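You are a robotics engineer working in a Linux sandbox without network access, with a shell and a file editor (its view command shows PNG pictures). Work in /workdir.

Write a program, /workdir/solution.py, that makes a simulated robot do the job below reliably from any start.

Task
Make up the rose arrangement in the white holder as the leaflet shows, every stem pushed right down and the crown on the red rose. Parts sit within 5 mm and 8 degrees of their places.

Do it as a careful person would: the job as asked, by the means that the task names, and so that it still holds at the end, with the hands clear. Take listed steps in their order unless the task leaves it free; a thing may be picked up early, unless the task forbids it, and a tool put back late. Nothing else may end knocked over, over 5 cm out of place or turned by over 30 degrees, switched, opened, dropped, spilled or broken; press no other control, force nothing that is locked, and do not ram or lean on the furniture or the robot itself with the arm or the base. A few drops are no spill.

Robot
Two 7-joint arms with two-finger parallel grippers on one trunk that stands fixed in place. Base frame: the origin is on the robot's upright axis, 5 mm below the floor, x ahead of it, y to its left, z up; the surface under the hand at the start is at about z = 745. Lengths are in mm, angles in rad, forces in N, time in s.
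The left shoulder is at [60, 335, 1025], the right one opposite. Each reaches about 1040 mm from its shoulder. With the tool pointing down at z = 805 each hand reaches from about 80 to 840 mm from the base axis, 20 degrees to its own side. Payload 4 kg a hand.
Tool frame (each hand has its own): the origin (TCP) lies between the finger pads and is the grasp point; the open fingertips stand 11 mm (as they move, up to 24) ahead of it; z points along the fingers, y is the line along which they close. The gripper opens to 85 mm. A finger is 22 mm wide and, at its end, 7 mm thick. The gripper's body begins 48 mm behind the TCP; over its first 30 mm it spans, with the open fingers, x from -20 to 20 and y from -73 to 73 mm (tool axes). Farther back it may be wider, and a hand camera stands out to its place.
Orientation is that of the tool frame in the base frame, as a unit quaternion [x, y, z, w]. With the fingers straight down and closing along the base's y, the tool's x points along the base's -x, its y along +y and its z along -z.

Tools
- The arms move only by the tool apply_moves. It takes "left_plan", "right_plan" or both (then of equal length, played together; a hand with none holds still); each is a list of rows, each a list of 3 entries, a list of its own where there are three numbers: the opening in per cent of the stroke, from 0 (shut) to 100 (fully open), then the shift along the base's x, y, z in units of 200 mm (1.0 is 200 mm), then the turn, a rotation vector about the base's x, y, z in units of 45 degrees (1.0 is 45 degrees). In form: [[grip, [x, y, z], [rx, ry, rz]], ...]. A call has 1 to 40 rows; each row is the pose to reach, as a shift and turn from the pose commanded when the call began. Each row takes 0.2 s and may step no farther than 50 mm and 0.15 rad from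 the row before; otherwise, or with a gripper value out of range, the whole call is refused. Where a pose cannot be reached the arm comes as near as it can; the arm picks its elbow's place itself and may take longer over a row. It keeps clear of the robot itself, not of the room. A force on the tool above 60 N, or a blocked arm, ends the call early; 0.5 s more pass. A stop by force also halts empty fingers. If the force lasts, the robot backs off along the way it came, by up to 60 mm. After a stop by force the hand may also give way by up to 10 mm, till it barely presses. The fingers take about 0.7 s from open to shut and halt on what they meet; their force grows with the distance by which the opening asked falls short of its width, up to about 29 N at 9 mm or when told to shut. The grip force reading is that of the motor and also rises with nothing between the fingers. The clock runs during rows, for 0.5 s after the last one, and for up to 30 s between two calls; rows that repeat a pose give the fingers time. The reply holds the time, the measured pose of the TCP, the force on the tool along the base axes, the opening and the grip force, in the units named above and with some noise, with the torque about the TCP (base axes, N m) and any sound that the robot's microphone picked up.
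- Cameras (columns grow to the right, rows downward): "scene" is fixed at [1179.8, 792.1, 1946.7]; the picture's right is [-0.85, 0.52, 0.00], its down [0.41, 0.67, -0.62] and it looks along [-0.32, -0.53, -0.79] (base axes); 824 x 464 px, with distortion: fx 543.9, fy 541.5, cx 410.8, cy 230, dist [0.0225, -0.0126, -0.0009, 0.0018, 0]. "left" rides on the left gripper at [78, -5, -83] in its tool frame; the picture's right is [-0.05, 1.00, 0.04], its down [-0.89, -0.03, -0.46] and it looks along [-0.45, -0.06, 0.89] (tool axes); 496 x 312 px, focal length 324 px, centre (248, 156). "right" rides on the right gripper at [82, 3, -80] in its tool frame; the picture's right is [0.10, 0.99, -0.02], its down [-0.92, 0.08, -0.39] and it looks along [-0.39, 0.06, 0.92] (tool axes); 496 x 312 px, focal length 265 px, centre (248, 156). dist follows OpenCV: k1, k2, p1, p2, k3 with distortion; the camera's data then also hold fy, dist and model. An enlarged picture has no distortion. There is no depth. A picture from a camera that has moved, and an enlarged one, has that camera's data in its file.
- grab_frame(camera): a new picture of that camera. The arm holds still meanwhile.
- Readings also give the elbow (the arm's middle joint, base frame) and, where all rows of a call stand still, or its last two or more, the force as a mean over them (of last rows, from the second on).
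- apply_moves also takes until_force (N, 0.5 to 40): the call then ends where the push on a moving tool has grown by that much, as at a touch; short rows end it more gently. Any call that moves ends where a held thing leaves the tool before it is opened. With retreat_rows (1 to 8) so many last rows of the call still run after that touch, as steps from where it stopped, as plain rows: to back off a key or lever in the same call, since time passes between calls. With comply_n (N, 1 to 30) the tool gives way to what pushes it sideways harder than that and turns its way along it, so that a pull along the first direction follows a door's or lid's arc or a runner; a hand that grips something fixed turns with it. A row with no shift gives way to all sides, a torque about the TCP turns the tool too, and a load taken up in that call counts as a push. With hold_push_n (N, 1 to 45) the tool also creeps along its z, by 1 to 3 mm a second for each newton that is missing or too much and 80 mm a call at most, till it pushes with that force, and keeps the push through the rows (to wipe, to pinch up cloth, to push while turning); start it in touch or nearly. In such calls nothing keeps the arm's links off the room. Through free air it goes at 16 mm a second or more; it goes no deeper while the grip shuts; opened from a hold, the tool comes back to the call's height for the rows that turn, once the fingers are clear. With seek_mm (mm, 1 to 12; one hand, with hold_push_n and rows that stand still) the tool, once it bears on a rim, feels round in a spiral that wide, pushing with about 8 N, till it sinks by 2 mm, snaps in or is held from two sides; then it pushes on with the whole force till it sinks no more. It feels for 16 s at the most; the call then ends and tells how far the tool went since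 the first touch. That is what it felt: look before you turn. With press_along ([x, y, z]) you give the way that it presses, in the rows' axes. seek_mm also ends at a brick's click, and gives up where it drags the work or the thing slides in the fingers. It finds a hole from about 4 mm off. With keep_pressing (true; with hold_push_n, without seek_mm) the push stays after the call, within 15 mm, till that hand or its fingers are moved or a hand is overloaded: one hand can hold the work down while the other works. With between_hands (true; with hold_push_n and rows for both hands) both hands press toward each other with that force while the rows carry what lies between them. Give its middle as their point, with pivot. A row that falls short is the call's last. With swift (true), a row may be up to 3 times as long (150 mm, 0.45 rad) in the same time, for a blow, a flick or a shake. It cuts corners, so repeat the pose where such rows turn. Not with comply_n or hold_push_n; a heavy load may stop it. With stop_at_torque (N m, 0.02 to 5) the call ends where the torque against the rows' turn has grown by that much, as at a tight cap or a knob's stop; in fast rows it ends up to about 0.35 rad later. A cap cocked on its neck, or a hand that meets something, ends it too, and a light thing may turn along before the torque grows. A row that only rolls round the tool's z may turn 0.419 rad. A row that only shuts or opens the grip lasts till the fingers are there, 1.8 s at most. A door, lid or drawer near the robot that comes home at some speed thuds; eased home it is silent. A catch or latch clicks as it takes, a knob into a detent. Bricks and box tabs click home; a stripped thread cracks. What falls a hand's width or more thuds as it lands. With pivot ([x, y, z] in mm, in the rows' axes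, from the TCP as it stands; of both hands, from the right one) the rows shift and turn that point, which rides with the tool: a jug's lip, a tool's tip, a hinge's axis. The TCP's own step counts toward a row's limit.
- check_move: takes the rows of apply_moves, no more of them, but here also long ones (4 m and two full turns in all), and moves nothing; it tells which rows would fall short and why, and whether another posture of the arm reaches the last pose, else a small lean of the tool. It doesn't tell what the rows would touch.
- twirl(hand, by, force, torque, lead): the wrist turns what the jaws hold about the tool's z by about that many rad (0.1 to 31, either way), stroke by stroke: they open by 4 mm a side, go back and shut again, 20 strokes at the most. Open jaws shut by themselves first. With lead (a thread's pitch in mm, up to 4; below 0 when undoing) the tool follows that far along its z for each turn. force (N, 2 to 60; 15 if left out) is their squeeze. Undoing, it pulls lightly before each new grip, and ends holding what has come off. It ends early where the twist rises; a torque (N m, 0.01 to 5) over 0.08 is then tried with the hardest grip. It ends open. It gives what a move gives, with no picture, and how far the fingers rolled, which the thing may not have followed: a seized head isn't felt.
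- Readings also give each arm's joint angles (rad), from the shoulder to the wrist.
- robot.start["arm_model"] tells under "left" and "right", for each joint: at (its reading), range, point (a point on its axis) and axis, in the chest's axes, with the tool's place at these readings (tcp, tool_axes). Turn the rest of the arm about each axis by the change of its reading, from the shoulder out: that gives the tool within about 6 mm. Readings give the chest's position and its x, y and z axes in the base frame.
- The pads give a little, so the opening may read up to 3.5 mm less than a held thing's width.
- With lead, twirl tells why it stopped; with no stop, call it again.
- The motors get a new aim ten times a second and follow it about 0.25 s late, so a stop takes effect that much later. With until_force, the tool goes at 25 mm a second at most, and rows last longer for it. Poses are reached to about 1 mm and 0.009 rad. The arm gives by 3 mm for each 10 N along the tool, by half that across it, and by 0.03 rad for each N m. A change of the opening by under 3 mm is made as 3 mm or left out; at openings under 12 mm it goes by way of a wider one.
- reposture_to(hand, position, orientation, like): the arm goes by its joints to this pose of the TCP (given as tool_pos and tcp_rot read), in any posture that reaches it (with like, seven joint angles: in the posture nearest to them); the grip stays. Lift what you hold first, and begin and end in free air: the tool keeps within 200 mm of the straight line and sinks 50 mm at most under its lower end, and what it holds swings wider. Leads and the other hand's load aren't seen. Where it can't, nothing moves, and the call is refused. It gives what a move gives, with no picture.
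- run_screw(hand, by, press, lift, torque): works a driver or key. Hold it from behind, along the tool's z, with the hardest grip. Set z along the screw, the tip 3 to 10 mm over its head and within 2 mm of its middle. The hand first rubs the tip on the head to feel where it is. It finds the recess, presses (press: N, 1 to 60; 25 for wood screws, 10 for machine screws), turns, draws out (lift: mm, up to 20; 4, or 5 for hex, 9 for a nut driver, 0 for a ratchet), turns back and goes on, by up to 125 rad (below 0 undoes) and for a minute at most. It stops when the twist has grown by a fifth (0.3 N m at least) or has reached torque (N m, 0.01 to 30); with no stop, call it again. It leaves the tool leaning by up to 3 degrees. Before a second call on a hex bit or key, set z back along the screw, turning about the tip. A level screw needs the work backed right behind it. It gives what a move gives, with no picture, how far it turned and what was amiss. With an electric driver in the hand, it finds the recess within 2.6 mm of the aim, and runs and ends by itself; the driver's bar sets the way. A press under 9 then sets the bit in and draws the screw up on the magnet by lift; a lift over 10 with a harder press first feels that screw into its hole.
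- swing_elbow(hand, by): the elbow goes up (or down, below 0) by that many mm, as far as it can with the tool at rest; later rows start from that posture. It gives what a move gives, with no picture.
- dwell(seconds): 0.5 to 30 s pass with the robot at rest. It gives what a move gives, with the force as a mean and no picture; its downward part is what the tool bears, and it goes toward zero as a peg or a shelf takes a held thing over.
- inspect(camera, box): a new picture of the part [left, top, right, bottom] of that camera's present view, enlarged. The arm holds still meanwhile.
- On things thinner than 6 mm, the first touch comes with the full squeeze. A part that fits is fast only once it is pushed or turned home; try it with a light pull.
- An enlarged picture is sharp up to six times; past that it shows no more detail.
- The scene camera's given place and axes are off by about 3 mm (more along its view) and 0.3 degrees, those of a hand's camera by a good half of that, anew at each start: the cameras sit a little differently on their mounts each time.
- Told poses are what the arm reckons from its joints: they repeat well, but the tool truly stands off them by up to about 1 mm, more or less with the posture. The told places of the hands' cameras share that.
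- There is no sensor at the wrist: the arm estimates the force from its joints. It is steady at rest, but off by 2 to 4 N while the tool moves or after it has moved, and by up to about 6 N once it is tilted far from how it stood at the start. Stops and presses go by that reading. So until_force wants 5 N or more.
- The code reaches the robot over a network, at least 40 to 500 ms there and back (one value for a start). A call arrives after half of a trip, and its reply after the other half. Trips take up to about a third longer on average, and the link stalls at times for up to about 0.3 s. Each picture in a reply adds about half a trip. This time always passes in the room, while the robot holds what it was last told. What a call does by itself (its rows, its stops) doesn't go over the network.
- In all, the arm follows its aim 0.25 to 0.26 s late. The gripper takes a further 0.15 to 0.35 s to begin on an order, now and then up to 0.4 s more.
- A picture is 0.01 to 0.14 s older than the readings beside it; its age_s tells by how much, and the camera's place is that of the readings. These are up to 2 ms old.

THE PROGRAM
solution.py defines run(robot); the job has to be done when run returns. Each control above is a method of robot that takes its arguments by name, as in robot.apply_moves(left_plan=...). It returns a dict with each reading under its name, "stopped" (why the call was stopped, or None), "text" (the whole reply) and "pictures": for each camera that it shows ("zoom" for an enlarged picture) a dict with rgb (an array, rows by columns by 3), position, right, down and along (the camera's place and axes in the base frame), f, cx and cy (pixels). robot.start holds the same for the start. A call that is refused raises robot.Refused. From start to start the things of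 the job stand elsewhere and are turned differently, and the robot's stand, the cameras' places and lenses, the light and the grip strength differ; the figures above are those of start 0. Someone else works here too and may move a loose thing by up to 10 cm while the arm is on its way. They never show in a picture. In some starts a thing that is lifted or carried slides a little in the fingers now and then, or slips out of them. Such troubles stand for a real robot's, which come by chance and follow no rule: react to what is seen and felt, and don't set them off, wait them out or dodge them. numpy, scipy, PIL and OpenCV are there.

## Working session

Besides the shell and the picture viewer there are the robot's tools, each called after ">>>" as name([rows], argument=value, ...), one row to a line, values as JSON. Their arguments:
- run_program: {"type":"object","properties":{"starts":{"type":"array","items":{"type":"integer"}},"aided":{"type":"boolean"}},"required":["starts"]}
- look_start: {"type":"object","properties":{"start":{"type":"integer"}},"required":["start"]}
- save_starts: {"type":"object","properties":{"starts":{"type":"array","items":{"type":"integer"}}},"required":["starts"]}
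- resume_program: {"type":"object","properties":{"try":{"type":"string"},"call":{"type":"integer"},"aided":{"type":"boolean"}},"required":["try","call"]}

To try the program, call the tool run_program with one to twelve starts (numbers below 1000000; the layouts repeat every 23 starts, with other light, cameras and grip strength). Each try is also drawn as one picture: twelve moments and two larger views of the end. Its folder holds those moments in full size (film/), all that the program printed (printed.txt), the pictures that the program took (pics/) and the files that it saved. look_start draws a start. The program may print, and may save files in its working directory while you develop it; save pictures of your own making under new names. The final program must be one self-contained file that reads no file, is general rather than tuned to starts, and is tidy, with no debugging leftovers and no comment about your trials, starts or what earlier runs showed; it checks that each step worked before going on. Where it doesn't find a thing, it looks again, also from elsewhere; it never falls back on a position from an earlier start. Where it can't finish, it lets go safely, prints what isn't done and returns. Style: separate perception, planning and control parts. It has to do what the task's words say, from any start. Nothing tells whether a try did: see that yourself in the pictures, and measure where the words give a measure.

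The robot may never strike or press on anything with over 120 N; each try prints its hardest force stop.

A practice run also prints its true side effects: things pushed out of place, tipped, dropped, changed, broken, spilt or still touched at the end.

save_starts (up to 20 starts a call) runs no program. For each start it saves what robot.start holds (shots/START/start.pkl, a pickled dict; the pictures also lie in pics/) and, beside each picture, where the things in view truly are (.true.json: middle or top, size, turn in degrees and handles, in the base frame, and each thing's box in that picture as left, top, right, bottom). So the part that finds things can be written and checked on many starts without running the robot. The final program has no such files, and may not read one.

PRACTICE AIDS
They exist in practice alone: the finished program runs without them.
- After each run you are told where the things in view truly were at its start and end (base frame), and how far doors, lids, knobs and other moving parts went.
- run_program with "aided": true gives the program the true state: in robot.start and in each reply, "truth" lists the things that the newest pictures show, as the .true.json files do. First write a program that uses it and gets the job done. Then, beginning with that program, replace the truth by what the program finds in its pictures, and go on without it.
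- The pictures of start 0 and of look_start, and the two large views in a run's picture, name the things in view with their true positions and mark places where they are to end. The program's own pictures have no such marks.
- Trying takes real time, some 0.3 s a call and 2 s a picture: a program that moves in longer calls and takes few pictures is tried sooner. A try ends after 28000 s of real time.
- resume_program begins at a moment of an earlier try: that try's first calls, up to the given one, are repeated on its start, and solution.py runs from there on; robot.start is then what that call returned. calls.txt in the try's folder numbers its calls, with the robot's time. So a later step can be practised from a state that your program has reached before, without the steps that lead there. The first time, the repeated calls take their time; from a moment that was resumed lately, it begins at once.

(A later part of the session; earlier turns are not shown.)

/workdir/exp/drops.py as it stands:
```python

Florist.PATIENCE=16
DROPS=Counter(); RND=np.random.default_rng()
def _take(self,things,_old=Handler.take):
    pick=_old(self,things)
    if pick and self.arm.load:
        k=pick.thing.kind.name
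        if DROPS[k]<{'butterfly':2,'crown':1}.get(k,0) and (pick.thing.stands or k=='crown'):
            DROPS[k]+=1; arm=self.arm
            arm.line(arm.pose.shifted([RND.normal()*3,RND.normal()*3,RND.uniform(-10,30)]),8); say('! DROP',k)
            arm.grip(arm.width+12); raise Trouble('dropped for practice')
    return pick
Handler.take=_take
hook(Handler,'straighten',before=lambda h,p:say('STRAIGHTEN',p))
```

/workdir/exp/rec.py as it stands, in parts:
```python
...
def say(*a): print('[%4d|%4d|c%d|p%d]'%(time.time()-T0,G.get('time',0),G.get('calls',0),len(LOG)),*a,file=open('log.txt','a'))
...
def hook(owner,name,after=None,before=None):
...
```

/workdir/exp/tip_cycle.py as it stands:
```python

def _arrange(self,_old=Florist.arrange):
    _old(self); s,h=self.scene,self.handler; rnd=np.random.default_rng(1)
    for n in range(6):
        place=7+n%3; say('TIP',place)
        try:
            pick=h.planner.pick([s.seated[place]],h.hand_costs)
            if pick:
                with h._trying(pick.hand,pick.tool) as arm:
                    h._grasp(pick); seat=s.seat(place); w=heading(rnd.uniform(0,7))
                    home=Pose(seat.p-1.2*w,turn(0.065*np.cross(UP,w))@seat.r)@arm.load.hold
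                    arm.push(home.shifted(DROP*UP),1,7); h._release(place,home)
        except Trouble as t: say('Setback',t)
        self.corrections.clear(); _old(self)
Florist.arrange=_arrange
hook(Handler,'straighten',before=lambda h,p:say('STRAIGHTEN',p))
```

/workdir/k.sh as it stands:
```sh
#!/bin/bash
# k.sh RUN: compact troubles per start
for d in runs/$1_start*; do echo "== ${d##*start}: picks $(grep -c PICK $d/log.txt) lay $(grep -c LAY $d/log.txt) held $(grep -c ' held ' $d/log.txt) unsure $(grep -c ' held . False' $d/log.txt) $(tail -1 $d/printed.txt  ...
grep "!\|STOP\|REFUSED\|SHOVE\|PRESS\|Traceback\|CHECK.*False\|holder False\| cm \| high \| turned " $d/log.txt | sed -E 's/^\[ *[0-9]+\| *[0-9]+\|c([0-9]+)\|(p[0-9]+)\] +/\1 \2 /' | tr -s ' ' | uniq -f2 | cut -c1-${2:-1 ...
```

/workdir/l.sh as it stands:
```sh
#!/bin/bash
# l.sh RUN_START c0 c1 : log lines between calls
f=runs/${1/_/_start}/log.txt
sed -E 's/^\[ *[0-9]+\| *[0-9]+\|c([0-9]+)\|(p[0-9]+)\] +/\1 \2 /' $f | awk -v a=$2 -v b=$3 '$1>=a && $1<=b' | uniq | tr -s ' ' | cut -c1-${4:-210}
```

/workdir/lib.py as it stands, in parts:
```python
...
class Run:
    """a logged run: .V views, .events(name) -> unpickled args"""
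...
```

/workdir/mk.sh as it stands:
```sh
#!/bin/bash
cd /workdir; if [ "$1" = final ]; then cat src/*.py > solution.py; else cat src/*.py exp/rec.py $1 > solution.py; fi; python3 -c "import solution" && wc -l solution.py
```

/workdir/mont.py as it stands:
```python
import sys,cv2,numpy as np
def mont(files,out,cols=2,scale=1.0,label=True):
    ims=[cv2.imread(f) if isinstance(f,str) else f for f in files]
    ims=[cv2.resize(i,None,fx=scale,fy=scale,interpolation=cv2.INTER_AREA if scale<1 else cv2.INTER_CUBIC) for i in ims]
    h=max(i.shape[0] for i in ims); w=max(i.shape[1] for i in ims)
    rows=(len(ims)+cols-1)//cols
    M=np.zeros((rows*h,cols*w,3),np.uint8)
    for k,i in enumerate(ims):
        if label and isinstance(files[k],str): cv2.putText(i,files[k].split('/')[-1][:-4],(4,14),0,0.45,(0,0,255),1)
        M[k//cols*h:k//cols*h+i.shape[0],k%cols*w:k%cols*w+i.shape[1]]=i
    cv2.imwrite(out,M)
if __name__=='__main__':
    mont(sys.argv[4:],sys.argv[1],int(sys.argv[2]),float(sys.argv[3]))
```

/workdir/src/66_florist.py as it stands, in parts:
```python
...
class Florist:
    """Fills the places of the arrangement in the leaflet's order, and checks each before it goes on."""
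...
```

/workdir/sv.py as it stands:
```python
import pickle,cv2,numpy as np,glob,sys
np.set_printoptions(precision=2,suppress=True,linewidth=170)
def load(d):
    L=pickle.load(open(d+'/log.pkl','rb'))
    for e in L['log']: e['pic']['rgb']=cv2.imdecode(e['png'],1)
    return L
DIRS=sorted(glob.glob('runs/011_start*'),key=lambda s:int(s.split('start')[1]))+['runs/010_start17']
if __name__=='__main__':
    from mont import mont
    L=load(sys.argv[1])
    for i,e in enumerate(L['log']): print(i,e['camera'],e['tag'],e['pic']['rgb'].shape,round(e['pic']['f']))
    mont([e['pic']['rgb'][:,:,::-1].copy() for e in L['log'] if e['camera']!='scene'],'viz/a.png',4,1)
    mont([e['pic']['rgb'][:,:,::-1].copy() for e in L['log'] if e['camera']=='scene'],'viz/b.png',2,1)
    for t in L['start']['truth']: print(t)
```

>>> run_program(starts=[123,124,125,126,127,128], aided=true)

```text
start 123: the program ran to its end; ended at 1438 s after 691 calls; force stops 0; side effects: none; picture: runs/028_start123/film.png
truly, at the start (base frame, mm): flower holder middle [558.0, 434.0, 794.0], turned 11.0 degrees; pleated frill middle [650.0, 688.0, 777.0], turned 5.0 degrees; cream stem rose middle [327.0, 267.0, 765.0], turned -142.0 degrees; cream stem rose middle [290.0, 137.0, 765.0], turned 131.0 degrees; cream stem rose middle [506.0, 345.0, 759.0], turned 63.0 degrees; cream stem rose middle [424.0, 149.0, 794.0], turned 155.0 degrees; cream stem rose middle [552.0, 166.0, 795.0], turned -26.0 degrees; cream stem rose middle [562.0, 96.0, 794.0], turned 43.0 degrees; red stem rose middle [501.0, 45.0, 807.0], turned -85.0 degrees; butterfly pick middle [608.0, 204.0, 819.0], turned -81.0 degrees; butterfly pick middle [610.0, 138.0, 818.0], turned -81.0 degrees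; butterfly pick middle [630.0, 62.0, 819.0], turned -81.0 degrees; little crown middle [340.0, 552.0, 753.0], turned -135.0 degrees
truly, at the end (base frame, mm): flower holder middle [558.0, 435.0, 794.0], turned 11.0 degrees; pleated frill middle [559.0, 433.0, 851.0], turned 13.0 degrees; cream stem rose middle [504.0, 424.0, 848.0], turned -174.0 degrees; cream stem rose middle [576.0, 487.0, 848.0], turned -175.0 degrees; cream stem rose middle [594.0, 394.0, 848.0], turned 43.0 degrees; cream stem rose middle [542.0, 382.0, 848.0], turned -162.0 degrees; cream stem rose middle [523.0, 478.0, 848.0], turned -2.0 degrees; cream stem rose middle [613.0, 447.0, 848.0], turned 77.0 degrees; red stem rose middle [557.0, 435.0, 861.0], turned -81.0 degrees; butterfly pick middle [623.0, 413.0, 872.0], turned -109.0 degrees; butterfly pick middle [545.0, 503.0, 872.0], turned -170.0 degrees; butterfly pick middle [506.0, 390.0, 872.0], turned -49.0 degrees; little crown middle [557.0, 436.0, 918.0], turned -77.0 degrees
The arrangement is complete.

start 124: the program ran to its end; ended at 2918 s after 1232 calls; force stops 0; side effects: none; picture: runs/028_start124/film.png
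truly, at the start (base frame, mm): flower holder middle [712.0, 61.0, 787.0], turned -115.0 degrees; pleated frill middle [906.0, 256.0, 770.0], turned -153.0 degrees; cream stem rose middle [514.0, 42.0, 752.0], turned 19.0 degrees; cream stem rose middle [412.0, -183.0, 787.0], turned 96.0 degrees; cream stem rose middle [595.0, 12.0, 758.0], turned 93.0 degrees; cream stem rose middle [483.0, -198.0, 787.0], turned 179.0 degrees; cream stem rose middle [650.0, -122.0, 752.0], turned 46.0 degrees; cream stem rose middle [509.0, -266.0, 787.0], turned 0.0 degrees; red stem rose middle [438.0, -257.0, 800.0], turned -123.0 degrees; butterfly pick middle [627.0, -225.0, 811.0], turned -131.0 degrees; butterfly pick middle [581.0, -279.0, 811.0], turned -131.0 degrees; butterfly pick middle [536.0, -332.0, 811.0], turned -131.0 degrees; little crown middle [727.0, 292.0, 746.0], turned -101.0 degrees; stem block middle [502.0, -214.0, 755.0], turned -131.0 degrees
truly, at the end (base frame, mm): flower holder middle [712.0, 61.0, 787.0], turned -116.0 degrees; pleated frill middle [712.0, 61.0, 843.0], turned -175.0 degrees; cream stem rose middle [687.0, 12.0, 840.0], turned 79.0 degrees; cream stem rose middle [744.0, 15.0, 840.0], turned -148.0 degrees; cream stem rose middle [765.0, 65.0, 840.0], turned 87.0 degrees; cream stem rose middle [681.0, 106.0, 840.0], turned -55.0 degrees; cream stem rose middle [658.0, 56.0, 840.0], turned 40.0 degrees; cream stem rose middle [736.0, 111.0, 840.0], turned 126.0 degrees; red stem rose middle [709.0, 61.0, 853.0], turned -29.0 degrees; butterfly pick middle [656.0, 23.0, 863.0], turned -57.0 degrees; butterfly pick middle [772.0, 30.0, 863.0], turned -116.0 degrees; butterfly pick middle [706.0, 128.0, 863.0], turned -176.0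 degrees; little crown middle [675.0, -130.0, 746.0], turned -176.0 degrees
Not done: 1 x crown not placed.

start 125: the program ran to its end; ended at 1264 s after 735 calls; force stops 0; side effects: none; picture: runs/028_start125/film.png
truly, at the start (base frame, mm): flower holder middle [548.0, 424.0, 790.0], turned 18.0 degrees; pleated frill middle [653.0, 684.0, 773.0], turned -33.0 degrees; cream stem rose middle [381.0, 213.0, 791.0], turned 79.0 degrees; cream stem rose middle [324.0, 29.0, 762.0], turned 72.0 degrees; cream stem rose middle [454.0, 238.0, 791.0], turned 173.0 degrees; cream stem rose middle [442.0, 162.0, 791.0], turned -101.0 degrees; cream stem rose middle [510.0, 187.0, 791.0], turned -46.0 degrees; cream stem rose middle [519.0, -6.0, 762.0], turned 71.0 degrees; red stem rose middle [444.0, 70.0, 800.0], turned -42.0 degrees; butterfly pick middle [575.0, 217.0, 815.0], turned -100.0 degrees; butterfly pick middle [562.0, 146.0, 815.0], turned -101.0 degrees; butterfly pick middle [549.0, 77.0, 815.0], turned -101.0 degrees; little crown middle [349.0, 397.0, 749.0], turned -162.0 degrees; stem block middle [464.0, 160.0, 758.0], turned -101.0 degrees
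truly, at the end (base frame, mm): flower holder middle [548.0, 424.0, 790.0], turned 19.0 degrees; pleated frill middle [548.0, 423.0, 847.0], turned -21.0 degrees; cream stem rose middle [496.0, 406.0, 844.0], turned 58.0 degrees; cream stem rose middle [505.0, 461.0, 844.0], turned 131.0 degrees; cream stem rose middle [600.0, 443.0, 844.0], turned -176.0 degrees; cream stem rose middle [538.0, 371.0, 844.0], turned -63.0 degrees; cream stem rose middle [590.0, 389.0, 844.0], turned 3.0 degrees; cream stem rose middle [559.0, 480.0, 844.0], turned 154.0 degrees; red stem rose middle [548.0, 422.0, 857.0], turned -26.0 degrees; butterfly pick middle [502.0, 374.0, 867.0], turned -42.0 degrees; butterfly pick middle [614.0, 412.0, 867.0], turned -100.0 degrees; butterfly pick middle [526.0, 488.0, 867.0], turned 18.0 degrees; little crown middle [548.0, 421.0, 913.0], turned -86.0 degrees
The arrangement is complete.

start 126: the program ran to its end; ended at 2475 s after 1055 calls; force stops 0; side effects: bq crown on the floor; picture: runs/028_start126/film.png
truly, at the start (base frame, mm): flower holder middle [676.0, -108.0, 800.0], turned -42.0 degrees; pleated frill middle [903.0, 125.0, 783.0], turned 55.0 degrees; cream stem rose middle [400.0, -132.0, 772.0], turned 134.0 degrees; cream stem rose middle [296.0, -232.0, 772.0], turned 56.0 degrees; cream stem rose middle [571.0, -216.0, 800.0], turned 131.0 degrees; cream stem rose middle [515.0, -261.0, 800.0], turned -174.0 degrees; cream stem rose middle [582.0, -285.0, 800.0], turned -67.0 degrees; cream stem rose middle [383.0, -363.0, 772.0], turned 60.0 degrees; red stem rose middle [459.0, -304.0, 813.0], turned -135.0 degrees; butterfly pick middle [648.0, -314.0, 824.0], turned -143.0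 degrees; butterfly pick middle [589.0, -350.0, 824.0], turned -143.0 degrees; butterfly pick middle [535.0, -391.0, 824.0], turned -143.0 degrees; little crown middle [726.0, 159.0, 760.0], turned -22.0 degrees; stem block middle [530.0, -277.0, 769.0], turned -143.0 degrees
truly, at the end (base frame, mm): flower holder middle [676.0, -108.0, 800.0], turned -42.0 degrees; pleated frill middle [677.0, -107.0, 855.0], turned 24.0 degrees; cream stem rose middle [716.0, -144.0, 852.0], turned 81.0 degrees; cream stem rose middle [686.0, -55.0, 852.0], turned 75.0 degrees; cream stem rose middle [726.0, -92.0, 852.0], turned 133.0 degrees; cream stem rose middle [638.0, -73.0, 852.0], turned -104.0 degrees; cream stem rose middle [665.0, -162.0, 852.0], turned -16.0 degrees; cream stem rose middle [624.0, -124.0, 852.0], turned 44.0 degrees; red stem rose middle [677.0, -110.0, 864.0], turned -54.0 degrees; butterfly pick middle [611.0, -93.0, 875.0], turned -102.0 degrees; butterfly pick middle [720.0, -58.0, 875.0], turned 136.0 degrees; butterfly pick middle [697.0, -170.0, 875.0], turned 18.0 degrees; little crown middle [274.0, 397.0, 28.0], turned 106.0 degrees
Not done: 1 x crown not placed.

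start 127: the program ran to its end; ended at 1294 s after 660 calls; force stops 0; side effects: none; picture: runs/028_start127/film.png
truly, at the start (base frame, mm): flower holder middle [552.0, 478.0, 788.0], turned 92.0 degrees; pleated frill middle [652.0, 712.0, 772.0], turned -149.0 degrees; cream stem rose middle [346.0, 409.0, 755.0], turned -114.0 degrees; cream stem rose middle [315.0, 190.0, 761.0], turned -178.0 degrees; cream stem rose middle [502.0, 361.0, 760.0], turned -101.0 degrees; cream stem rose middle [488.0, 198.0, 789.0], turned -134.0 degrees; cream stem rose middle [554.0, 229.0, 789.0], turned -40.0 degrees; cream stem rose middle [571.0, 96.0, 780.0], turned 92.0 degrees; red stem rose middle [385.0, 69.0, 761.0], turned 66.0 degrees; butterfly pick middle [613.0, 251.0, 812.0], turned -95.0 degrees; butterfly pick middle [601.0, 189.0, 811.0], turned -95.0 degrees; butterfly pick middle [607.0, 125.0, 811.0], turned -94.0 degrees; little crown middle [435.0, 631.0, 749.0], turned -27.0 degrees; stem block middle [510.0, 197.0, 758.0], turned -95.0 degrees
truly, at the end (base frame, mm): flower holder middle [553.0, 478.0, 788.0], turned 92.0 degrees; pleated frill middle [554.0, 478.0, 842.0], turned -129.0 degrees; cream stem rose middle [509.0, 452.0, 839.0], turned 155.0 degrees; cream stem rose middle [597.0, 507.0, 839.0], turned 149.0 degrees; cream stem rose middle [508.0, 504.0, 839.0], turned 31.0 degrees; cream stem rose middle [599.0, 454.0, 839.0], turned -87.0 degrees; cream stem rose middle [551.0, 530.0, 839.0], turned -33.0 degrees; cream stem rose middle [554.0, 425.0, 839.0], turned 149.0 degrees; red stem rose middle [552.0, 479.0, 852.0], turned 56.0 degrees; butterfly pick middle [586.0, 424.0, 862.0], turned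 -148.0 degrees; butterfly pick middle [488.0, 477.0, 862.0], turned -87.0 degrees; butterfly pick middle [584.0, 535.0, 862.0], turned -29.0 degrees; little crown middle [553.0, 479.0, 905.0], turned 77.0 degrees
The arrangement is complete.

start 128: the program ran to its end; ended at 3763 s after 1885 calls; force stops 0; side effects: none; picture: runs/028_start128/film.png
truly, at the start (base frame, mm): flower holder middle [456.0, 513.0, 793.0], turned 79.0 degrees; pleated frill middle [384.0, 818.0, 776.0], turned -169.0 degrees; cream stem rose middle [378.0, 270.0, 794.0], turned 93.0 degrees; cream stem rose middle [259.0, 137.0, 765.0], turned 18.0 degrees; cream stem rose middle [442.0, 309.0, 794.0], turned 143.0 degrees; cream stem rose middle [443.0, 235.0, 794.0], turned -126.0 degrees; cream stem rose middle [508.0, 277.0, 794.0], turned -42.0 degrees; cream stem rose middle [509.0, 203.0, 794.0], turned -5.0 degrees; red stem rose middle [382.0, 81.0, 765.0], turned 89.0 degrees; butterfly pick middle [559.0, 313.0, 817.0], turned -87.0 degrees; butterfly pick middle [567.0, 249.0, 818.0], turned -86.0 degrees; butterfly pick middle [572.0, 179.0, 818.0], turned -86.0 degrees; little crown middle [308.0, 445.0, 753.0], turned 41.0 degrees; stem block middle [467.0, 237.0, 762.0], turned -87.0 degrees
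truly, at the end (base frame, mm): flower holder middle [455.0, 513.0, 793.0], turned 79.0 degrees; pleated frill middle [457.0, 513.0, 849.0], turned -169.0 degrees; cream stem rose middle [414.0, 549.0, 846.0], turned 89.0 degrees; cream stem rose middle [506.0, 530.0, 846.0], turned 43.0 degrees; cream stem rose middle [466.0, 568.0, 846.0], turned -153.0 degrees; cream stem rose middle [404.0, 496.0, 846.0], turned -120.0 degrees; cream stem rose middle [497.0, 478.0, 846.0], turned -13.0 degrees; cream stem rose middle [444.0, 458.0, 846.0], turned 30.0 degrees; red stem rose middle [454.0, 515.0, 859.0], turned -139.0 degrees; butterfly pick middle [500.0, 563.0, 870.0], turned -42.0 degrees; butterfly pick middle [478.0, 448.0, 870.0], turned -162.0 degrees; butterfly pick middle [389.0, 526.0, 870.0], turned -101.0 degrees; little crown middle [415.0, 737.0, 753.0], turned -63.0 degrees
Not done: 1 x crown not placed.
```

```bash
cd /workdir && ./k.sh 028 110 9; python3 - <<'EOF'
from lib import *
import glob
for d in sorted(glob.glob('runs/028_start*')):
    R=Run(d); drops=[int(l.split('|c')[1].split('|')[0]) for l in open(d+'/log.txt') if 'DROP' in l]; out=[]
    for n,c0 in enumerate(drops):
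        k='crown' if n==len(drops)-1 else 'butterfly'
        for c in R.L['calls']:
            if c['c']>c0+12 and c['truth'] and sum(k in t['name'] for t in c['truth'])==(1 if k=='crown' else 3):
                out.append((k[:3],[(int(t['centre'][2]),int(t['tilt'])) for t in c['truth'] if k in t['name']])); break
    print(d[-3:],out)
EOF
grep -h "slipped" runs/0[12]*_start*/log.txt runs/027*/printed.txt | grep -i "setback" | sed -E 's/.*the (.*) has slipped.*/\1/' | sort | uniq -c; ls runs | grep -c "^0[12]"
```

```text
== 123: picks 19 lay 2 held 20 unsure 7 The arrangement is complete.
47 p22 ! Trouble the frill isn't seen where it was
254 p72 ! NoWay the cream rose lies a little otherwise
266 p73 ! NoWay there is no clear way for the right arm
449 p111 ! DROP butterfly
450 p111 ! Trouble dropped for practice
480 p121 ! DROP butterfly
481 p121 ! Trouble dropped for practice
619 p156 ! DROP crown
620 p156 ! Trouble dropped for practice
== 124: picks 26 lay 17 held 23 unsure 10 Not done: 1 x crown not placed.
383 p88 ! DROP butterfly
384 p88 ! Trouble dropped for practice
418 p98 ! DROP butterfly
419 p98 ! Trouble dropped for practice
696 p166 ! DROP crown
697 p166 ! Trouble dropped for practice
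734 p180 CHECK crown crown False 
737 p182 ! Trouble no crown is to be seen
762 p191 SHOVE None
== 125: picks 18 lay 1 held 21 unsure 4 The arrangement is complete.
141 p41 ! NoWay there is no clear way for the right arm
363 p88 ! DROP butterfly
364 p88 ! Trouble dropped for practice
392 p102 CHECK butterfly 7 False ERR [-48.7 272.8 51.3] tilt 0.0/4 yaw -61
395 p104 CHECK butterfly 8 False ERR [-72. 157.5 51.3] tilt 0.0/4 yaw 59
398 p106 CHECK butterfly 9 False ERR [ 39.4 195.4 51.3] tilt 0.0/4 yaw -1
408 p107 ! DROP butterfly
409 p107 ! Trouble dropped for practice
618 p158 ! DROP crown
== 126: picks 22 lay 2 held 15 unsure 3 Not done: 1 x crown not placed.
266 p70 ! Trouble no cream rose is to be seen
355 p94 ! NoWay the butterfly lies a little otherwise
370 p96 ! DROP butterfly
371 p96 ! Trouble dropped for practice
400 p106 ! DROP butterfly
401 p106 ! Trouble dropped for practice
534 p140 ! Trouble the butterfly isn't seen where it was
692 p178 ! DROP crown
693 p178 STOP None [('heard', 'thud')]
== 127: picks 17 lay 1 held 19 unsure 4 The arrangement is complete.
383 p90 ! DROP butterfly
384 p90 ! Trouble dropped for practice
413 p100 ! DROP butterfly
414 p100 ! Trouble dropped for practice
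542 p134 ! DROP crown
543 p134 STOP None [('heard', 'thud')]
543 p134 ! Trouble dropped for practice
== 128: picks 36 lay 35 held 72 unsure 57 Not done: 1 x crown not placed.
325 p79 ! DROP butterfly
326 p79 ! Trouble dropped for practice
354 p89 ! DROP butterfly
355 p89 ! Trouble dropped for practice
895 p212 ! DROP crown
896 p212 STOP None [('heard', 'thud')]
896 p212 ! Trouble dropped for practice
928 p225 ! Trouble the crown isn't seen where it was
1030 p265 CHECK crown crown False 
123 [('but', [(819, 6), (818, 4), (819, 4)]), ('but', [(819, 6), (818, 4), (819, 6)]), ('cro', [(753, 0)])]
124 [('but', [(811, 6), (811, 4), (811, 4)]), ('but', [(811, 6), (811, 4), (812, 6)]), ('cro', [(746, 180)])]
125 [('but', [(815, 4), (815, 3), (781, 91)]), ('but', [(815, 5), (815, 3), (781, 91)]), ('cro', [(749, 0)])]
126 [('but', [(824, 4), (824, 4), (824, 5)]), ('but', [(824, 4), (824, 4), (753, 90)]), ('cro', [(28, 90)])]
127 [('but', [(812, 3), (811, 4), (811, 6)]), ('but', [(811, 6), (811, 4), (811, 6)]), ('cro', [(749, 0)])]
128 [('but', [(817, 4), (785, 92), (818, 3)]), ('but', [(817, 4), (785, 92), (817, 6)]), ('cro', [(753, 180)])]
      3 butterfly
      4 cream rose
      1 red rose
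129
```

```bash
cd /workdir && cat >> exp/rec.py <<'EOF'
Florist.PATIENCE=10
hook(Handler,'straighten',before=lambda h,p:say('STRAIGHTEN',p))
EOF
sed -i '/^hook(Handler,.straighten/d' exp/drops.py exp/tip_cycle.py; ./mk.sh; df -h /workdir | tail -1; du -sh runs
```

```text
2555 solution.py
/dev/vda        252G   13G   70G  15% /
11G	runs
```

>>> run_program(starts=[129,130,131,132,133,134,135,136,137,138,139,140], aided=true)

```text
start 129: the program ran to its end; ended at 1759 s after 823 calls; force stops 0; side effects: none; picture: runs/029_start129/film.png
truly, at the start (base frame, mm): flower holder middle [455.0, 521.0, 793.0], turned 77.0 degrees; pleated frill middle [433.0, 817.0, 776.0], turned 63.0 degrees; cream stem rose middle [406.0, 320.0, 794.0], turned 87.0 degrees; cream stem rose middle [274.0, 208.0, 765.0], turned 17.0 degrees; cream stem rose middle [510.0, 424.0, 780.0], turned 106.0 degrees; cream stem rose middle [456.0, 262.0, 794.0], turned -165.0 degrees; cream stem rose middle [647.0, 361.0, 780.0], turned -177.0 degrees; cream stem rose middle [507.0, 210.0, 794.0], turned -6.0 degrees; red stem rose middle [435.0, 192.0, 806.0], turned -100.0 degrees; butterfly pick middle [592.0, 299.0, 817.0], turned -108.0 degrees; butterfly pick middle [570.0, 232.0, 817.0], turned -108.0 degrees; butterfly pick middle [550.0, 166.0, 817.0], turned -108.0 degrees; little crown middle [285.0, 572.0, 753.0], turned -52.0 degrees; stem block middle [478.0, 257.0, 761.0], turned -108.0 degrees; rose arrangement leaflet middle [782.0, 434.0, 868.0], turned -97.0 degrees
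truly, at the end (base frame, mm): flower holder middle [455.0, 520.0, 793.0], turned 77.0 degrees; pleated frill middle [455.0, 520.0, 849.0], turned 53.0 degrees; cream stem rose middle [404.0, 505.0, 846.0], turned 121.0 degrees; cream stem rose middle [468.0, 572.0, 846.0], turned 36.0 degrees; cream stem rose middle [415.0, 557.0, 846.0], turned -116.0 degrees; cream stem rose middle [443.0, 467.0, 846.0], turned -116.0 degrees; cream stem rose middle [495.0, 481.0, 846.0], turned -17.0 degrees; cream stem rose middle [506.0, 537.0, 846.0], turned 79.0 degrees; red stem rose middle [454.0, 520.0, 859.0], turned -151.0 degrees; butterfly pick middle [502.0, 572.0, 869.0], turned -41.0 degrees; butterfly pick middle [390.0, 535.0, 869.0], turned 77.0 degrees; butterfly pick middle [475.0, 455.0, 869.0], turned -163.0 degrees; little crown middle [454.0, 519.0, 914.0], turned -178.0 degrees
The arrangement is complete.

start 130: the program ran to its end; ended at 2683 s after 1245 calls; force stops 0; side effects: none; picture: runs/029_start130/film.png
truly, at the start (base frame, mm): flower holder middle [693.0, -167.0, 795.0], turned 134.0 degrees; pleated frill middle [911.0, 117.0, 778.0], turned 163.0 degrees; cream stem rose middle [445.0, -187.0, 795.0], turned 43.0 degrees; cream stem rose middle [352.0, -174.0, 767.0], turned 148.0 degrees; cream stem rose middle [519.0, -210.0, 795.0], turned 137.0 degrees; cream stem rose middle [466.0, -262.0, 795.0], turned 153.0 degrees; cream stem rose middle [532.0, -284.0, 795.0], turned -82.0 degrees; cream stem rose middle [481.0, -332.0, 795.0], turned -35.0 degrees; red stem rose middle [400.0, -413.0, 767.0], turned 44.0 degrees; butterfly pick middle [596.0, -309.0, 819.0], turned -137.0 degrees; butterfly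 pick middle [544.0, -356.0, 819.0], turned -137.0 degrees; butterfly pick middle [491.0, -404.0, 819.0], turned -137.0 degrees; little crown middle [549.0, 5.0, 754.0], turned -108.0 degrees; stem block middle [479.0, -278.0, 763.0], turned -137.0 degrees
truly, at the end (base frame, mm): flower holder middle [695.0, -167.0, 795.0], turned 135.0 degrees; pleated frill middle [697.0, -168.0, 851.0], turned 132.0 degrees; cream stem rose middle [710.0, -114.0, 848.0], turned 46.0 degrees; cream stem rose middle [642.0, -182.0, 848.0], turned 96.0 degrees; cream stem rose middle [733.0, -207.0, 848.0], turned -173.0 degrees; cream stem rose middle [679.0, -221.0, 848.0], turned 178.0 degrees; cream stem rose middle [749.0, -154.0, 848.0], turned -49.0 degrees; cream stem rose middle [658.0, -129.0, 848.0], turned -135.0 degrees; red stem rose middle [695.0, -168.0, 861.0], turned 72.0 degrees; butterfly pick middle [678.0, -102.0, 872.0], turned -164.0 degrees; butterfly pick middle [646.0, -215.0, 872.0], turned 135.0 degrees; butterfly pick middle [760.0, -184.0, 872.0], turned -107.0 degrees; little crown middle [695.0, -169.0, 917.0], turned 75.0 degrees
The arrangement is complete.

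start 131: the program did not end by itself; ended at 904 s after 499 calls; force stops 0; side effects: bq butterfly2 on the floor; picture: runs/029_start131/film.png
truly, at the start (base frame, mm): flower holder middle [585.0, 476.0, 801.0], turned -94.0 degrees; pleated frill middle [564.0, 765.0, 784.0], turned -120.0 degrees; cream stem rose middle [330.0, 291.0, 773.0], turned 45.0 degrees; cream stem rose middle [329.0, 99.0, 773.0], turned -171.0 degrees; cream stem rose middle [456.0, 343.0, 773.0], turned -82.0 degrees; cream stem rose middle [558.0, 130.0, 801.0], turned -151.0 degrees; cream stem rose middle [630.0, 138.0, 801.0], turned -66.0 degrees; cream stem rose middle [605.0, 73.0, 801.0], turned -10.0 degrees; red stem rose middle [529.0, 60.0, 814.0], turned -92.0 degrees; butterfly pick middle [703.0, 146.0, 824.0], turned -112.0 degrees; butterfly pick middle [678.0, 81.0, 824.0], turned -112.0 degrees; butterfly pick middle [652.0, 16.0, 824.0], turned -112.0 degrees; little crown middle [394.0, 498.0, 761.0], turned -35.0 degrees
truly, at the end (base frame, mm): flower holder middle [584.0, 477.0, 801.0], turned -94.0 degrees; pleated frill middle [583.0, 476.0, 856.0], turned -138.0 degrees; cream stem rose middle [630.0, 448.0, 854.0], turned 16.0 degrees; cream stem rose middle [540.0, 508.0, 854.0], turned 138.0 degrees; cream stem rose middle [580.0, 424.0, 854.0], turned 155.0 degrees; cream stem rose middle [537.0, 454.0, 854.0], turned 156.0 degrees; cream stem rose middle [589.0, 530.0, 854.0], turned 12.0 degrees; cream stem rose middle [634.0, 501.0, 854.0], turned 56.0 degrees; red stem rose middle [586.0, 477.0, 866.0], turned -52.0 degrees; butterfly pick middle [652.0, 473.0, 877.0], turned -96.0 degrees; butterfly pick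 middle [483.0, -135.0, 14.0], turned -115.0 degrees; butterfly pick middle [548.0, 423.0, 877.0], turned -35.0 degrees; little crown middle [394.0, 498.0, 761.0], turned -35.0 degrees; rose arrangement leaflet middle [905.0, 329.0, 877.0], turned -92.0 degrees; stem block middle [579.0, 120.0, 769.0], turned -112.0 degrees

start 132: the program ran to its end; ended at 1273 s after 652 calls; force stops 0; side effects: none; picture: runs/029_start132/film.png
truly, at the start (base frame, mm): flower holder middle [724.0, 221.0, 783.0], turned -136.0 degrees; pleated frill middle [862.0, 460.0, 766.0], turned -173.0 degrees; cream stem rose middle [534.0, 36.0, 774.0], turned 23.0 degrees; cream stem rose middle [491.0, -16.0, 774.0], turned 78.0 degrees; cream stem rose middle [619.0, 108.0, 754.0], turned -125.0 degrees; cream stem rose middle [581.0, -60.0, 784.0], turned -170.0 degrees; cream stem rose middle [857.0, 56.0, 748.0], turned 161.0 degrees; cream stem rose middle [606.0, -129.0, 784.0], turned -29.0 degrees; red stem rose middle [491.0, -196.0, 754.0], turned 56.0 degrees; butterfly pick middle [721.0, -91.0, 808.0], turned -131.0 degrees; butterfly pick middle [674.0, -146.0, 808.0], turned -131.0 degrees; butterfly pick middle [628.0, -200.0, 808.0], turned -131.0 degrees; little crown middle [580.0, 244.0, 742.0], turned 15.0 degrees; stem block middle [601.0, -74.0, 751.0], turned -131.0 degrees
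truly, at the end (base frame, mm): flower holder middle [724.0, 221.0, 783.0], turned -136.0 degrees; pleated frill middle [723.0, 222.0, 840.0], turned 178.0 degrees; cream stem rose middle [739.0, 168.0, 837.0], turned 72.0 degrees; cream stem rose middle [777.0, 207.0, 837.0], turned 116.0 degrees; cream stem rose middle [685.0, 184.0, 837.0], turned 38.0 degrees; cream stem rose middle [672.0, 235.0, 837.0], turned -125.0 degrees; cream stem rose middle [764.0, 261.0, 837.0], turned 143.0 degrees; cream stem rose middle [712.0, 277.0, 837.0], turned 36.0 degrees; red stem rose middle [725.0, 221.0, 850.0], turned -86.0 degrees; butterfly pick middle [744.0, 287.0, 861.0], turned -17.0 degrees; butterfly pick middle [657.0, 204.0, 861.0], turned -75.0 degrees; butterfly pick middle [772.0, 172.0, 861.0], turned -137.0 degrees; little crown middle [724.0, 221.0, 907.0], turned -16.0 degrees
The arrangement is complete.

start 133: the program ran to its end; ended at 1506 s after 678 calls; force stops 0; side effects: none; picture: runs/029_start133/film.png
truly, at the start (base frame, mm): flower holder middle [675.0, -97.0, 795.0], turned 156.0 degrees; pleated frill middle [877.0, 139.0, 777.0], turned 112.0 degrees; cream stem rose middle [408.0, -107.0, 766.0], turned -31.0 degrees; cream stem rose middle [325.0, -181.0, 766.0], turned 153.0 degrees; cream stem rose middle [517.0, -188.0, 795.0], turned 140.0 degrees; cream stem rose middle [466.0, -244.0, 795.0], turned -173.0 degrees; cream stem rose middle [542.0, -262.0, 795.0], turned -79.0 degrees; cream stem rose middle [403.0, -384.0, 766.0], turned -17.0 degrees; red stem rose middle [305.0, -289.0, 766.0], turned 45.0 degrees; butterfly pick middle [612.0, -272.0, 820.0], turned -134.0 degrees; butterfly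 pick middle [561.0, -331.0, 819.0], turned -134.0 degrees; butterfly pick middle [512.0, -382.0, 819.0], turned -134.0 degrees; little crown middle [578.0, 48.0, 753.0], turned 48.0 degrees; stem block middle [485.0, -259.0, 762.0], turned -134.0 degrees
truly, at the end (base frame, mm): flower holder middle [675.0, -97.0, 795.0], turned 156.0 degrees; pleated frill middle [676.0, -98.0, 852.0], turned 92.0 degrees; cream stem rose middle [668.0, -40.0, 849.0], turned -17.0 degrees; cream stem rose middle [682.0, -152.0, 849.0], turned 21.0 degrees; cream stem rose middle [727.0, -119.0, 849.0], turned 132.0 degrees; cream stem rose middle [720.0, -65.0, 849.0], turned 70.0 degrees; cream stem rose middle [629.0, -129.0, 849.0], turned -79.0 degrees; cream stem rose middle [623.0, -73.0, 849.0], turned 47.0 degrees; red stem rose middle [676.0, -97.0, 862.0], turned 59.0 degrees; butterfly pick middle [743.0, -89.0, 873.0], turned -81.0 degrees; butterfly pick middle [634.0, -40.0, 873.0], turned 37.0 degrees; butterfly pick middle [648.0, -159.0, 873.0], turned -23.0 degrees; little crown middle [676.0, -97.0, 919.0], turned 158.0 degrees
The arrangement is complete.

start 134: the program ran to its end; ended at 925 s after 536 calls; force stops 0; side effects: none; picture: runs/029_start134/film.png
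truly, at the start (base frame, mm): flower holder middle [656.0, 94.0, 790.0], turned -108.0 degrees; pleated frill middle [647.0, 434.0, 773.0], turned -65.0 degrees; cream stem rose middle [432.0, 90.0, 762.0], turned 86.0 degrees; cream stem rose middle [474.0, -122.0, 781.0], turned -8.0 degrees; cream stem rose middle [601.0, -64.0, 791.0], turned 161.0 degrees; cream stem rose middle [573.0, -134.0, 791.0], turned -152.0 degrees; cream stem rose middle [647.0, -122.0, 791.0], turned -58.0 degrees; cream stem rose middle [618.0, -192.0, 791.0], turned -11.0 degrees; red stem rose middle [546.0, -198.0, 803.0], turned -112.0 degrees; butterfly pick middle [715.0, -109.0, 815.0], turned -113.0 degrees; butterfly pick middle [687.0, -174.0, 815.0], turned -113.0 degrees; butterfly pick middle [660.0, -239.0, 815.0], turned -113.0 degrees; little crown middle [508.0, 149.0, 749.0], turned 53.0 degrees; stem block middle [596.0, -141.0, 758.0], turned -113.0 degrees
truly, at the end (base frame, mm): flower holder middle [656.0, 94.0, 790.0], turned -108.0 degrees; pleated frill middle [654.0, 93.0, 847.0], turned -100.0 degrees; cream stem rose middle [709.0, 104.0, 844.0], turned 9.0 degrees; cream stem rose middle [692.0, 53.0, 844.0], turned 28.0 degrees; cream stem rose middle [674.0, 147.0, 844.0], turned -174.0 degrees; cream stem rose middle [600.0, 81.0, 844.0], turned -97.0 degrees; cream stem rose middle [618.0, 134.0, 844.0], turned -13.0 degrees; cream stem rose middle [638.0, 41.0, 844.0], turned 24.0 degrees; red stem rose middle [655.0, 93.0, 857.0], turned -70.0 degrees; butterfly pick middle [720.0, 72.0, 868.0], turned -107.0 degrees; butterfly pick middle [641.0, 161.0, 868.0], turned -171.0 degrees; butterfly pick middle [605.0, 48.0, 868.0], turned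 132.0 degrees; little crown middle [655.0, 93.0, 913.0], turned 132.0 degrees
The arrangement is complete.

start 135: the program ran to its end; ended at 1306 s after 672 calls; force stops 0; side effects: none; picture: runs/029_start135/film.png
truly, at the start (base frame, mm): flower holder middle [650.0, 92.0, 782.0], turned 47.0 degrees; pleated frill middle [833.0, 394.0, 765.0], turned 126.0 degrees; cream stem rose middle [481.0, 102.0, 754.0], turned 153.0 degrees; cream stem rose middle [365.0, -55.0, 754.0], turned -38.0 degrees; cream stem rose middle [559.0, -34.0, 783.0], turned 115.0 degrees; cream stem rose middle [523.0, -93.0, 783.0], turned -159.0 degrees; cream stem rose middle [596.0, -97.0, 783.0], turned -49.0 degrees; cream stem rose middle [562.0, -156.0, 783.0], turned -19.0 degrees; red stem rose middle [418.0, -204.0, 754.0], turned 35.0 degrees; butterfly pick middle [667.0, -97.0, 806.0], turned -120.0 degrees; butterfly pick middle [632.0, -157.0, 806.0], turned -120.0 degrees; butterfly pick middle [597.0, -218.0, 806.0], turned -120.0 degrees; little crown middle [756.0, 264.0, 742.0], turned -41.0 degrees; stem block middle [544.0, -106.0, 750.0], turned -120.0 degrees
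truly, at the end (base frame, mm): flower holder middle [650.0, 92.0, 782.0], turned 47.0 degrees; pleated frill middle [651.0, 93.0, 838.0], turned 86.0 degrees; cream stem rose middle [687.0, 131.0, 835.0], turned 70.0 degrees; cream stem rose middle [635.0, 145.0, 835.0], turned 156.0 degrees; cream stem rose middle [665.0, 39.0, 835.0], turned 142.0 degrees; cream stem rose middle [614.0, 53.0, 835.0], turned -141.0 degrees; cream stem rose middle [702.0, 78.0, 835.0], turned -3.0 degrees; cream stem rose middle [597.0, 106.0, 835.0], turned -22.0 degrees; red stem rose middle [649.0, 91.0, 847.0], turned 100.0 degrees; butterfly pick middle [631.0, 27.0, 858.0], turned 166.0 degrees; butterfly pick middle [601.0, 139.0, 858.0], turned -133.0 degrees; butterfly pick middle [713.0, 111.0, 858.0], turned -73.0 degrees; little crown middle [650.0, 91.0, 903.0], turned 151.0 degrees
The arrangement is complete.

start 136: the program ran to its end; ended at 3027 s after 1439 calls; force stops 0; side effects: none; picture: runs/029_start136/film.png
truly, at the start (base frame, mm): flower holder middle [740.0, -82.0, 792.0], turned -149.0 degrees; pleated frill middle [935.0, 134.0, 775.0], turned 38.0 degrees; cream stem rose middle [615.0, -78.0, 763.0], turned -145.0 degrees; cream stem rose middle [471.0, -106.0, 779.0], turned -82.0 degrees; cream stem rose middle [635.0, -162.0, 763.0], turned 39.0 degrees; cream stem rose middle [527.0, -214.0, 793.0], turned 155.0 degrees; cream stem rose middle [590.0, -254.0, 793.0], turned -122.0 degrees; cream stem rose middle [525.0, -290.0, 793.0], turned -64.0 degrees; red stem rose middle [459.0, -248.0, 805.0], turned -144.0 degrees; butterfly pick middle [642.0, -297.0, 817.0], turned -152.0 degrees; butterfly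 pick middle [582.0, -323.0, 816.0], turned -152.0 degrees; butterfly pick middle [516.0, -363.0, 817.0], turned -152.0 degrees; little crown middle [581.0, 83.0, 751.0], turned 1.0 degrees; stem block middle [537.0, -237.0, 760.0], turned -152.0 degrees
truly, at the end (base frame, mm): flower holder middle [738.0, -83.0, 792.0], turned -149.0 degrees; pleated frill middle [738.0, -83.0, 849.0], turned 16.0 degrees; cream stem rose middle [737.0, -28.0, 846.0], turned 141.0 degrees; cream stem rose middle [690.0, -113.0, 846.0], turned -70.0 degrees; cream stem rose middle [788.0, -110.0, 846.0], turned 94.0 degrees; cream stem rose middle [785.0, -55.0, 846.0], turned -174.0 degrees; cream stem rose middle [738.0, -138.0, 846.0], turned -52.0 degrees; cream stem rose middle [689.0, -57.0, 846.0], turned 30.0 degrees; red stem rose middle [736.0, -84.0, 859.0], turned -136.0 degrees; butterfly pick middle [769.0, -27.0, 870.0], turned 149.0 degrees; butterfly pick middle [774.0, -141.0, 870.0], turned 31.0 degrees; butterfly pick middle [671.0, -85.0, 870.0], turned 89.0 degrees; little crown middle [734.0, -84.0, 915.0], turned 106.0 degrees
The arrangement is complete.

start 137: the program ran to its end; ended at 2607 s after 1446 calls; force stops 0; side effects: none; picture: runs/029_start137/film.png
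truly, at the start (base frame, mm): flower holder middle [553.0, 168.0, 797.0], turned 160.0 degrees; pleated frill middle [590.0, 454.0, 781.0], turned 128.0 degrees; cream stem rose middle [414.0, 89.0, 769.0], turned 154.0 degrees; cream stem rose middle [430.0, -157.0, 770.0], turned 102.0 degrees; cream stem rose middle [609.0, 18.0, 797.0], turned 171.0 degrees; cream stem rose middle [620.0, -54.0, 797.0], turned -120.0 degrees; cream stem rose middle [678.0, -9.0, 797.0], turned -31.0 degrees; cream stem rose middle [686.0, -77.0, 797.0], turned 20.0 degrees; red stem rose middle [619.0, -192.0, 793.0], turned -156.0 degrees; butterfly pick middle [725.0, 34.0, 820.0], turned -82.0 degrees; butterfly pick middle [733.0, -33.0, 820.0], turned -82.0 degrees; butterfly pick middle [742.0, -98.0, 820.0], turned -82.0 degrees; little crown middle [394.0, 182.0, 758.0], turned 148.0 degrees; stem block middle [642.0, -49.0, 767.0], turned -82.0 degrees
truly, at the end (base frame, mm): flower holder middle [555.0, 169.0, 797.0], turned 160.0 degrees; pleated frill middle [557.0, 169.0, 850.0], turned 99.0 degrees; cream stem rose middle [595.0, 201.0, 848.0], turned 2.0 degrees; cream stem rose middle [564.0, 116.0, 848.0], turned 95.0 degrees; cream stem rose middle [548.0, 220.0, 848.0], turned 103.0 degrees; cream stem rose middle [505.0, 187.0, 848.0], turned -118.0 degrees; cream stem rose middle [515.0, 136.0, 848.0], turned -49.0 degrees; cream stem rose middle [603.0, 151.0, 848.0], turned 42.0 degrees; red stem rose middle [554.0, 171.0, 860.0], turned 25.0 degrees; butterfly pick middle [619.0, 181.0, 870.0], turned -80.0 degrees; butterfly pick middle [514.0, 217.0, 870.0], turned -140.0 degrees; butterfly pick middle [533.0, 108.0, 870.0], turned -20.0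 degrees; little crown middle [551.0, 174.0, 913.0], turned 70.0 degrees
Not done: a crown isn't seen to sit true.

start 138: the program ran to its end; ended at 1062 s after 614 calls; force stops 0; side effects: none; picture: runs/029_start138/film.png
truly, at the start (base frame, mm): flower holder middle [701.0, 57.0, 795.0], turned -56.0 degrees; pleated frill middle [858.0, 329.0, 778.0], turned -150.0 degrees; cream stem rose middle [396.0, -123.0, 767.0], turned 24.0 degrees; cream stem rose middle [417.0, -298.0, 767.0], turned -133.0 degrees; cream stem rose middle [666.0, -29.0, 783.0], turned -179.0 degrees; cream stem rose middle [581.0, -195.0, 795.0], turned 162.0 degrees; cream stem rose middle [651.0, -195.0, 795.0], turned -63.0 degrees; cream stem rose middle [619.0, -256.0, 795.0], turned -6.0 degrees; red stem rose middle [548.0, -258.0, 808.0], turned -111.0 degrees; butterfly pick middle [720.0, -192.0, 818.0], turned -118.0 degrees; butterfly pick middle [688.0, -253.0, 818.0], turned -118.0 degrees; butterfly pick middle [656.0, -313.0, 818.0], turned -118.0 degrees; little crown middle [727.0, 223.0, 756.0], turned -138.0 degrees; stem block middle [599.0, -206.0, 764.0], turned -118.0 degrees
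truly, at the end (base frame, mm): flower holder middle [701.0, 57.0, 795.0], turned -56.0 degrees; pleated frill middle [700.0, 56.0, 849.0], turned -171.0 degrees; cream stem rose middle [677.0, 8.0, 846.0], turned 157.0 degrees; cream stem rose middle [753.0, 60.0, 846.0], turned -135.0 degrees; cream stem rose middle [723.0, 103.0, 846.0], turned -141.0 degrees; cream stem rose middle [672.0, 102.0, 846.0], turned -88.0 degrees; cream stem rose middle [649.0, 52.0, 846.0], turned -1.0 degrees; cream stem rose middle [732.0, 13.0, 846.0], turned 35.0 degrees; red stem rose middle [702.0, 57.0, 859.0], turned -71.0 degrees; butterfly pick middle [755.0, 92.0, 869.0], turned -56.0 degrees; butterfly pick middle [705.0, -8.0, 869.0], turned -176.0 degrees; butterfly pick middle [642.0, 85.0, 869.0], turned -117.0 degrees; little crown middle [703.0, 57.0, 913.0], turned -131.0 degrees
The arrangement is complete.

start 139: the program ran to its end; ended at 943 s after 544 calls; force stops 0; side effects: none; picture: runs/029_start139/film.png
truly, at the start (base frame, mm): flower holder middle [530.0, 117.0, 791.0], turned -50.0 degrees; pleated frill middle [460.0, 409.0, 775.0], turned -118.0 degrees; cream stem rose middle [400.0, -77.0, 792.0], turned 99.0 degrees; cream stem rose middle [384.0, -164.0, 783.0], turned 128.0 degrees; cream stem rose middle [460.0, -32.0, 792.0], turned -148.0 degrees; cream stem rose middle [472.0, -105.0, 792.0], turned -96.0 degrees; cream stem rose middle [528.0, -54.0, 792.0], turned -64.0 degrees; cream stem rose middle [588.0, -248.0, 763.0], turned -101.0 degrees; red stem rose middle [458.0, -272.0, 763.0], turned -91.0 degrees; butterfly pick middle [583.0, -11.0, 816.0], turned -81.0 degrees; butterfly pick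 middle [594.0, -80.0, 816.0], turned -81.0 degrees; butterfly pick middle [605.0, -149.0, 816.0], turned -81.0 degrees; little crown middle [343.0, 134.0, 751.0], turned -75.0 degrees; stem block middle [494.0, -99.0, 760.0], turned -81.0 degrees
truly, at the end (base frame, mm): flower holder middle [529.0, 117.0, 791.0], turned -50.0 degrees; pleated frill middle [531.0, 118.0, 847.0], turned -139.0 degrees; cream stem rose middle [565.0, 74.0, 844.0], turned 141.0 degrees; cream stem rose middle [510.0, 67.0, 844.0], turned 153.0 degrees; cream stem rose middle [583.0, 128.0, 844.0], turned -116.0 degrees; cream stem rose middle [477.0, 108.0, 844.0], turned -104.0 degrees; cream stem rose middle [494.0, 159.0, 844.0], turned -83.0 degrees; cream stem rose middle [549.0, 168.0, 844.0], turned 4.0 degrees; red stem rose middle [530.0, 116.0, 857.0], turned -17.0 degrees; butterfly pick middle [465.0, 140.0, 868.0], turned -111.0 degrees; butterfly pick middle [580.0, 160.0, 868.0], turned -51.0 degrees; butterfly pick middle [542.0, 52.0, 868.0], turned 10.0 degrees; little crown middle [530.0, 116.0, 912.0], turned -94.0 degrees
The arrangement is complete.

start 140: the program ran to its end; ended at 994 s after 570 calls; force stops 0; side effects: bq crown on the floor; picture: runs/029_start140/film.png
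truly, at the start (base frame, mm): flower holder middle [653.0, 287.0, 794.0], turned 123.0 degrees; pleated frill middle [812.0, 531.0, 778.0], turned -151.0 degrees; cream stem rose middle [464.0, 158.0, 767.0], turned 112.0 degrees; cream stem rose middle [329.0, 38.0, 767.0], turned 88.0 degrees; cream stem rose middle [564.0, 1.0, 794.0], turned -170.0 degrees; cream stem rose middle [537.0, -58.0, 794.0], turned 173.0 degrees; cream stem rose middle [603.0, -54.0, 794.0], turned -85.0 degrees; cream stem rose middle [578.0, -118.0, 794.0], turned -12.0 degrees; red stem rose middle [509.0, -124.0, 806.0], turned -107.0 degrees; butterfly pick middle [670.0, -43.0, 817.0], turned -114.0 degrees; butterfly pick middle [641.0, -104.0, 817.0], turned -114.0 degrees; butterfly pick middle [614.0, -164.0, 817.0], turned -115.0 degrees; little crown middle [514.0, 356.0, 755.0], turned -62.0 degrees
truly, at the end (base frame, mm): 
Not done: 3 x cream rose not placed; 1 x red rose not placed; 3 x butterfly not placed; 1 x crown not placed; a cream rose isn't seen to sit true.
```

```bash
cd /workdir && ls runs/029_start131; tail -3 runs/029_start131/calls.txt | cut -c1-300; cat runs/029_start131/printed.txt | tail -5; ./l.sh 029_131 400 500 170 | tail -32; free -m | head -2
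```

```text
calls.txt
film
film.png
log.txt
pics
printed.txt
solution.py
497 900.3 s grab_frame
498 903.6 s reposture_to
499 903.7 s grab_frame
401 p98 seat ((np.float64(-36.31147834042312), np.float64(-87.45440558045568), np.float64(5.9325795598437745)), 0)
409 p98 push left 2.9 F [-0.2 -0.3 4.5] w 4.7
429 p105 stock True 7 lea(956,326,1005 t0|75/67) blo(579,120,748 t0|79/53) cro(394,497,759 t0|66/64) but^(676,80,873 t3|67/60) but^(510,186,873 t0|62/48)
429 p105 PICK left but^(510,186,873 t0|62/48) cost 0.8 lean 10 w23 direct True
434 p106 again but^(511,186,873 t0|61/48) 0.47 moved [ 0.6 -0.2 0. ] ERR [ 0.8 -0.7 -0.3] tilt 0.9/0 yaw 0
438 p106 shut 5.0
440 p106 seat (8, 0.6)
444 p108 held 2 True 0.9/0.2 tip moved [-0.5 0.2 -0.6] swung 0.3 ERR [-0.3 -0.6 -0.5] tilt 0.3/0 yaw 1
444 p108 seat (8, 0.6)
450 p110 holder True [584.7 477.4 850.6] 26.1 ([584.0, 477.0], -94.0)
454 p110 push left 0.8 F [-0.1 1.3 0.5] w 5.0
460 p112 holder True [583.6 476.4 850.6] 26.1 ([584.0, 477.0], -94.0)
460 p112 CHECK butterfly 8 True but^(548,423,925 t1|78/73) None flaws -0.5 3.0 2.6 ERR [-0.7 -0.8 -1.5] tilt 1.7/1 yaw -1 | seat ERR [-1.6 -2. -1. ] tilt 0.0/1 yaw 1
460 p112 PICK right but^(676,80,873 t3|67/60) cost 25.3 lean 19 w23 direct False
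468 p113 again but^(677,79,873 t4|65/60) 0.57 moved [ 0.8 -1.1 -0.4] ERR [-2.4 1.2 -0.6] tilt 4.1/4 yaw 2
472 p113 shut 5.0
474 p113 seat ((np.float64(-36.31147834042312), np.float64(-87.45440558045568), np.float64(5.9325795598437745)), 0)
478 p115 held 2 True 1.6/0.3 tip moved [-0.3 -0.2 -1.4] swung 1.1 ERR [ 0.5 -0.2 0.4] tilt 1.2/1 yaw 1
478 p115 seat ((np.float64(36.31147834042312), np.float64(40.91434179202605), np.float64(5.9325795598437745)), 0)
479 p115 STOP stopped (right hand): the held thing left the tool; the commanded pose is now the measured one []
479 p115 ! Trouble the butterfly has slipped out of the right hand
479 p115 Setback: the butterfly has slipped out of the right hand.
480 p115 STOP None [('heard', 'thud, thud')]
483 p117 holder True [584.2 477. 850.6] 26.1 ([584.0, 477.0], -94.0)
               total        used        free      shared  buff/cache   available
Mem:            3984         392        3190          13         656        3591
```

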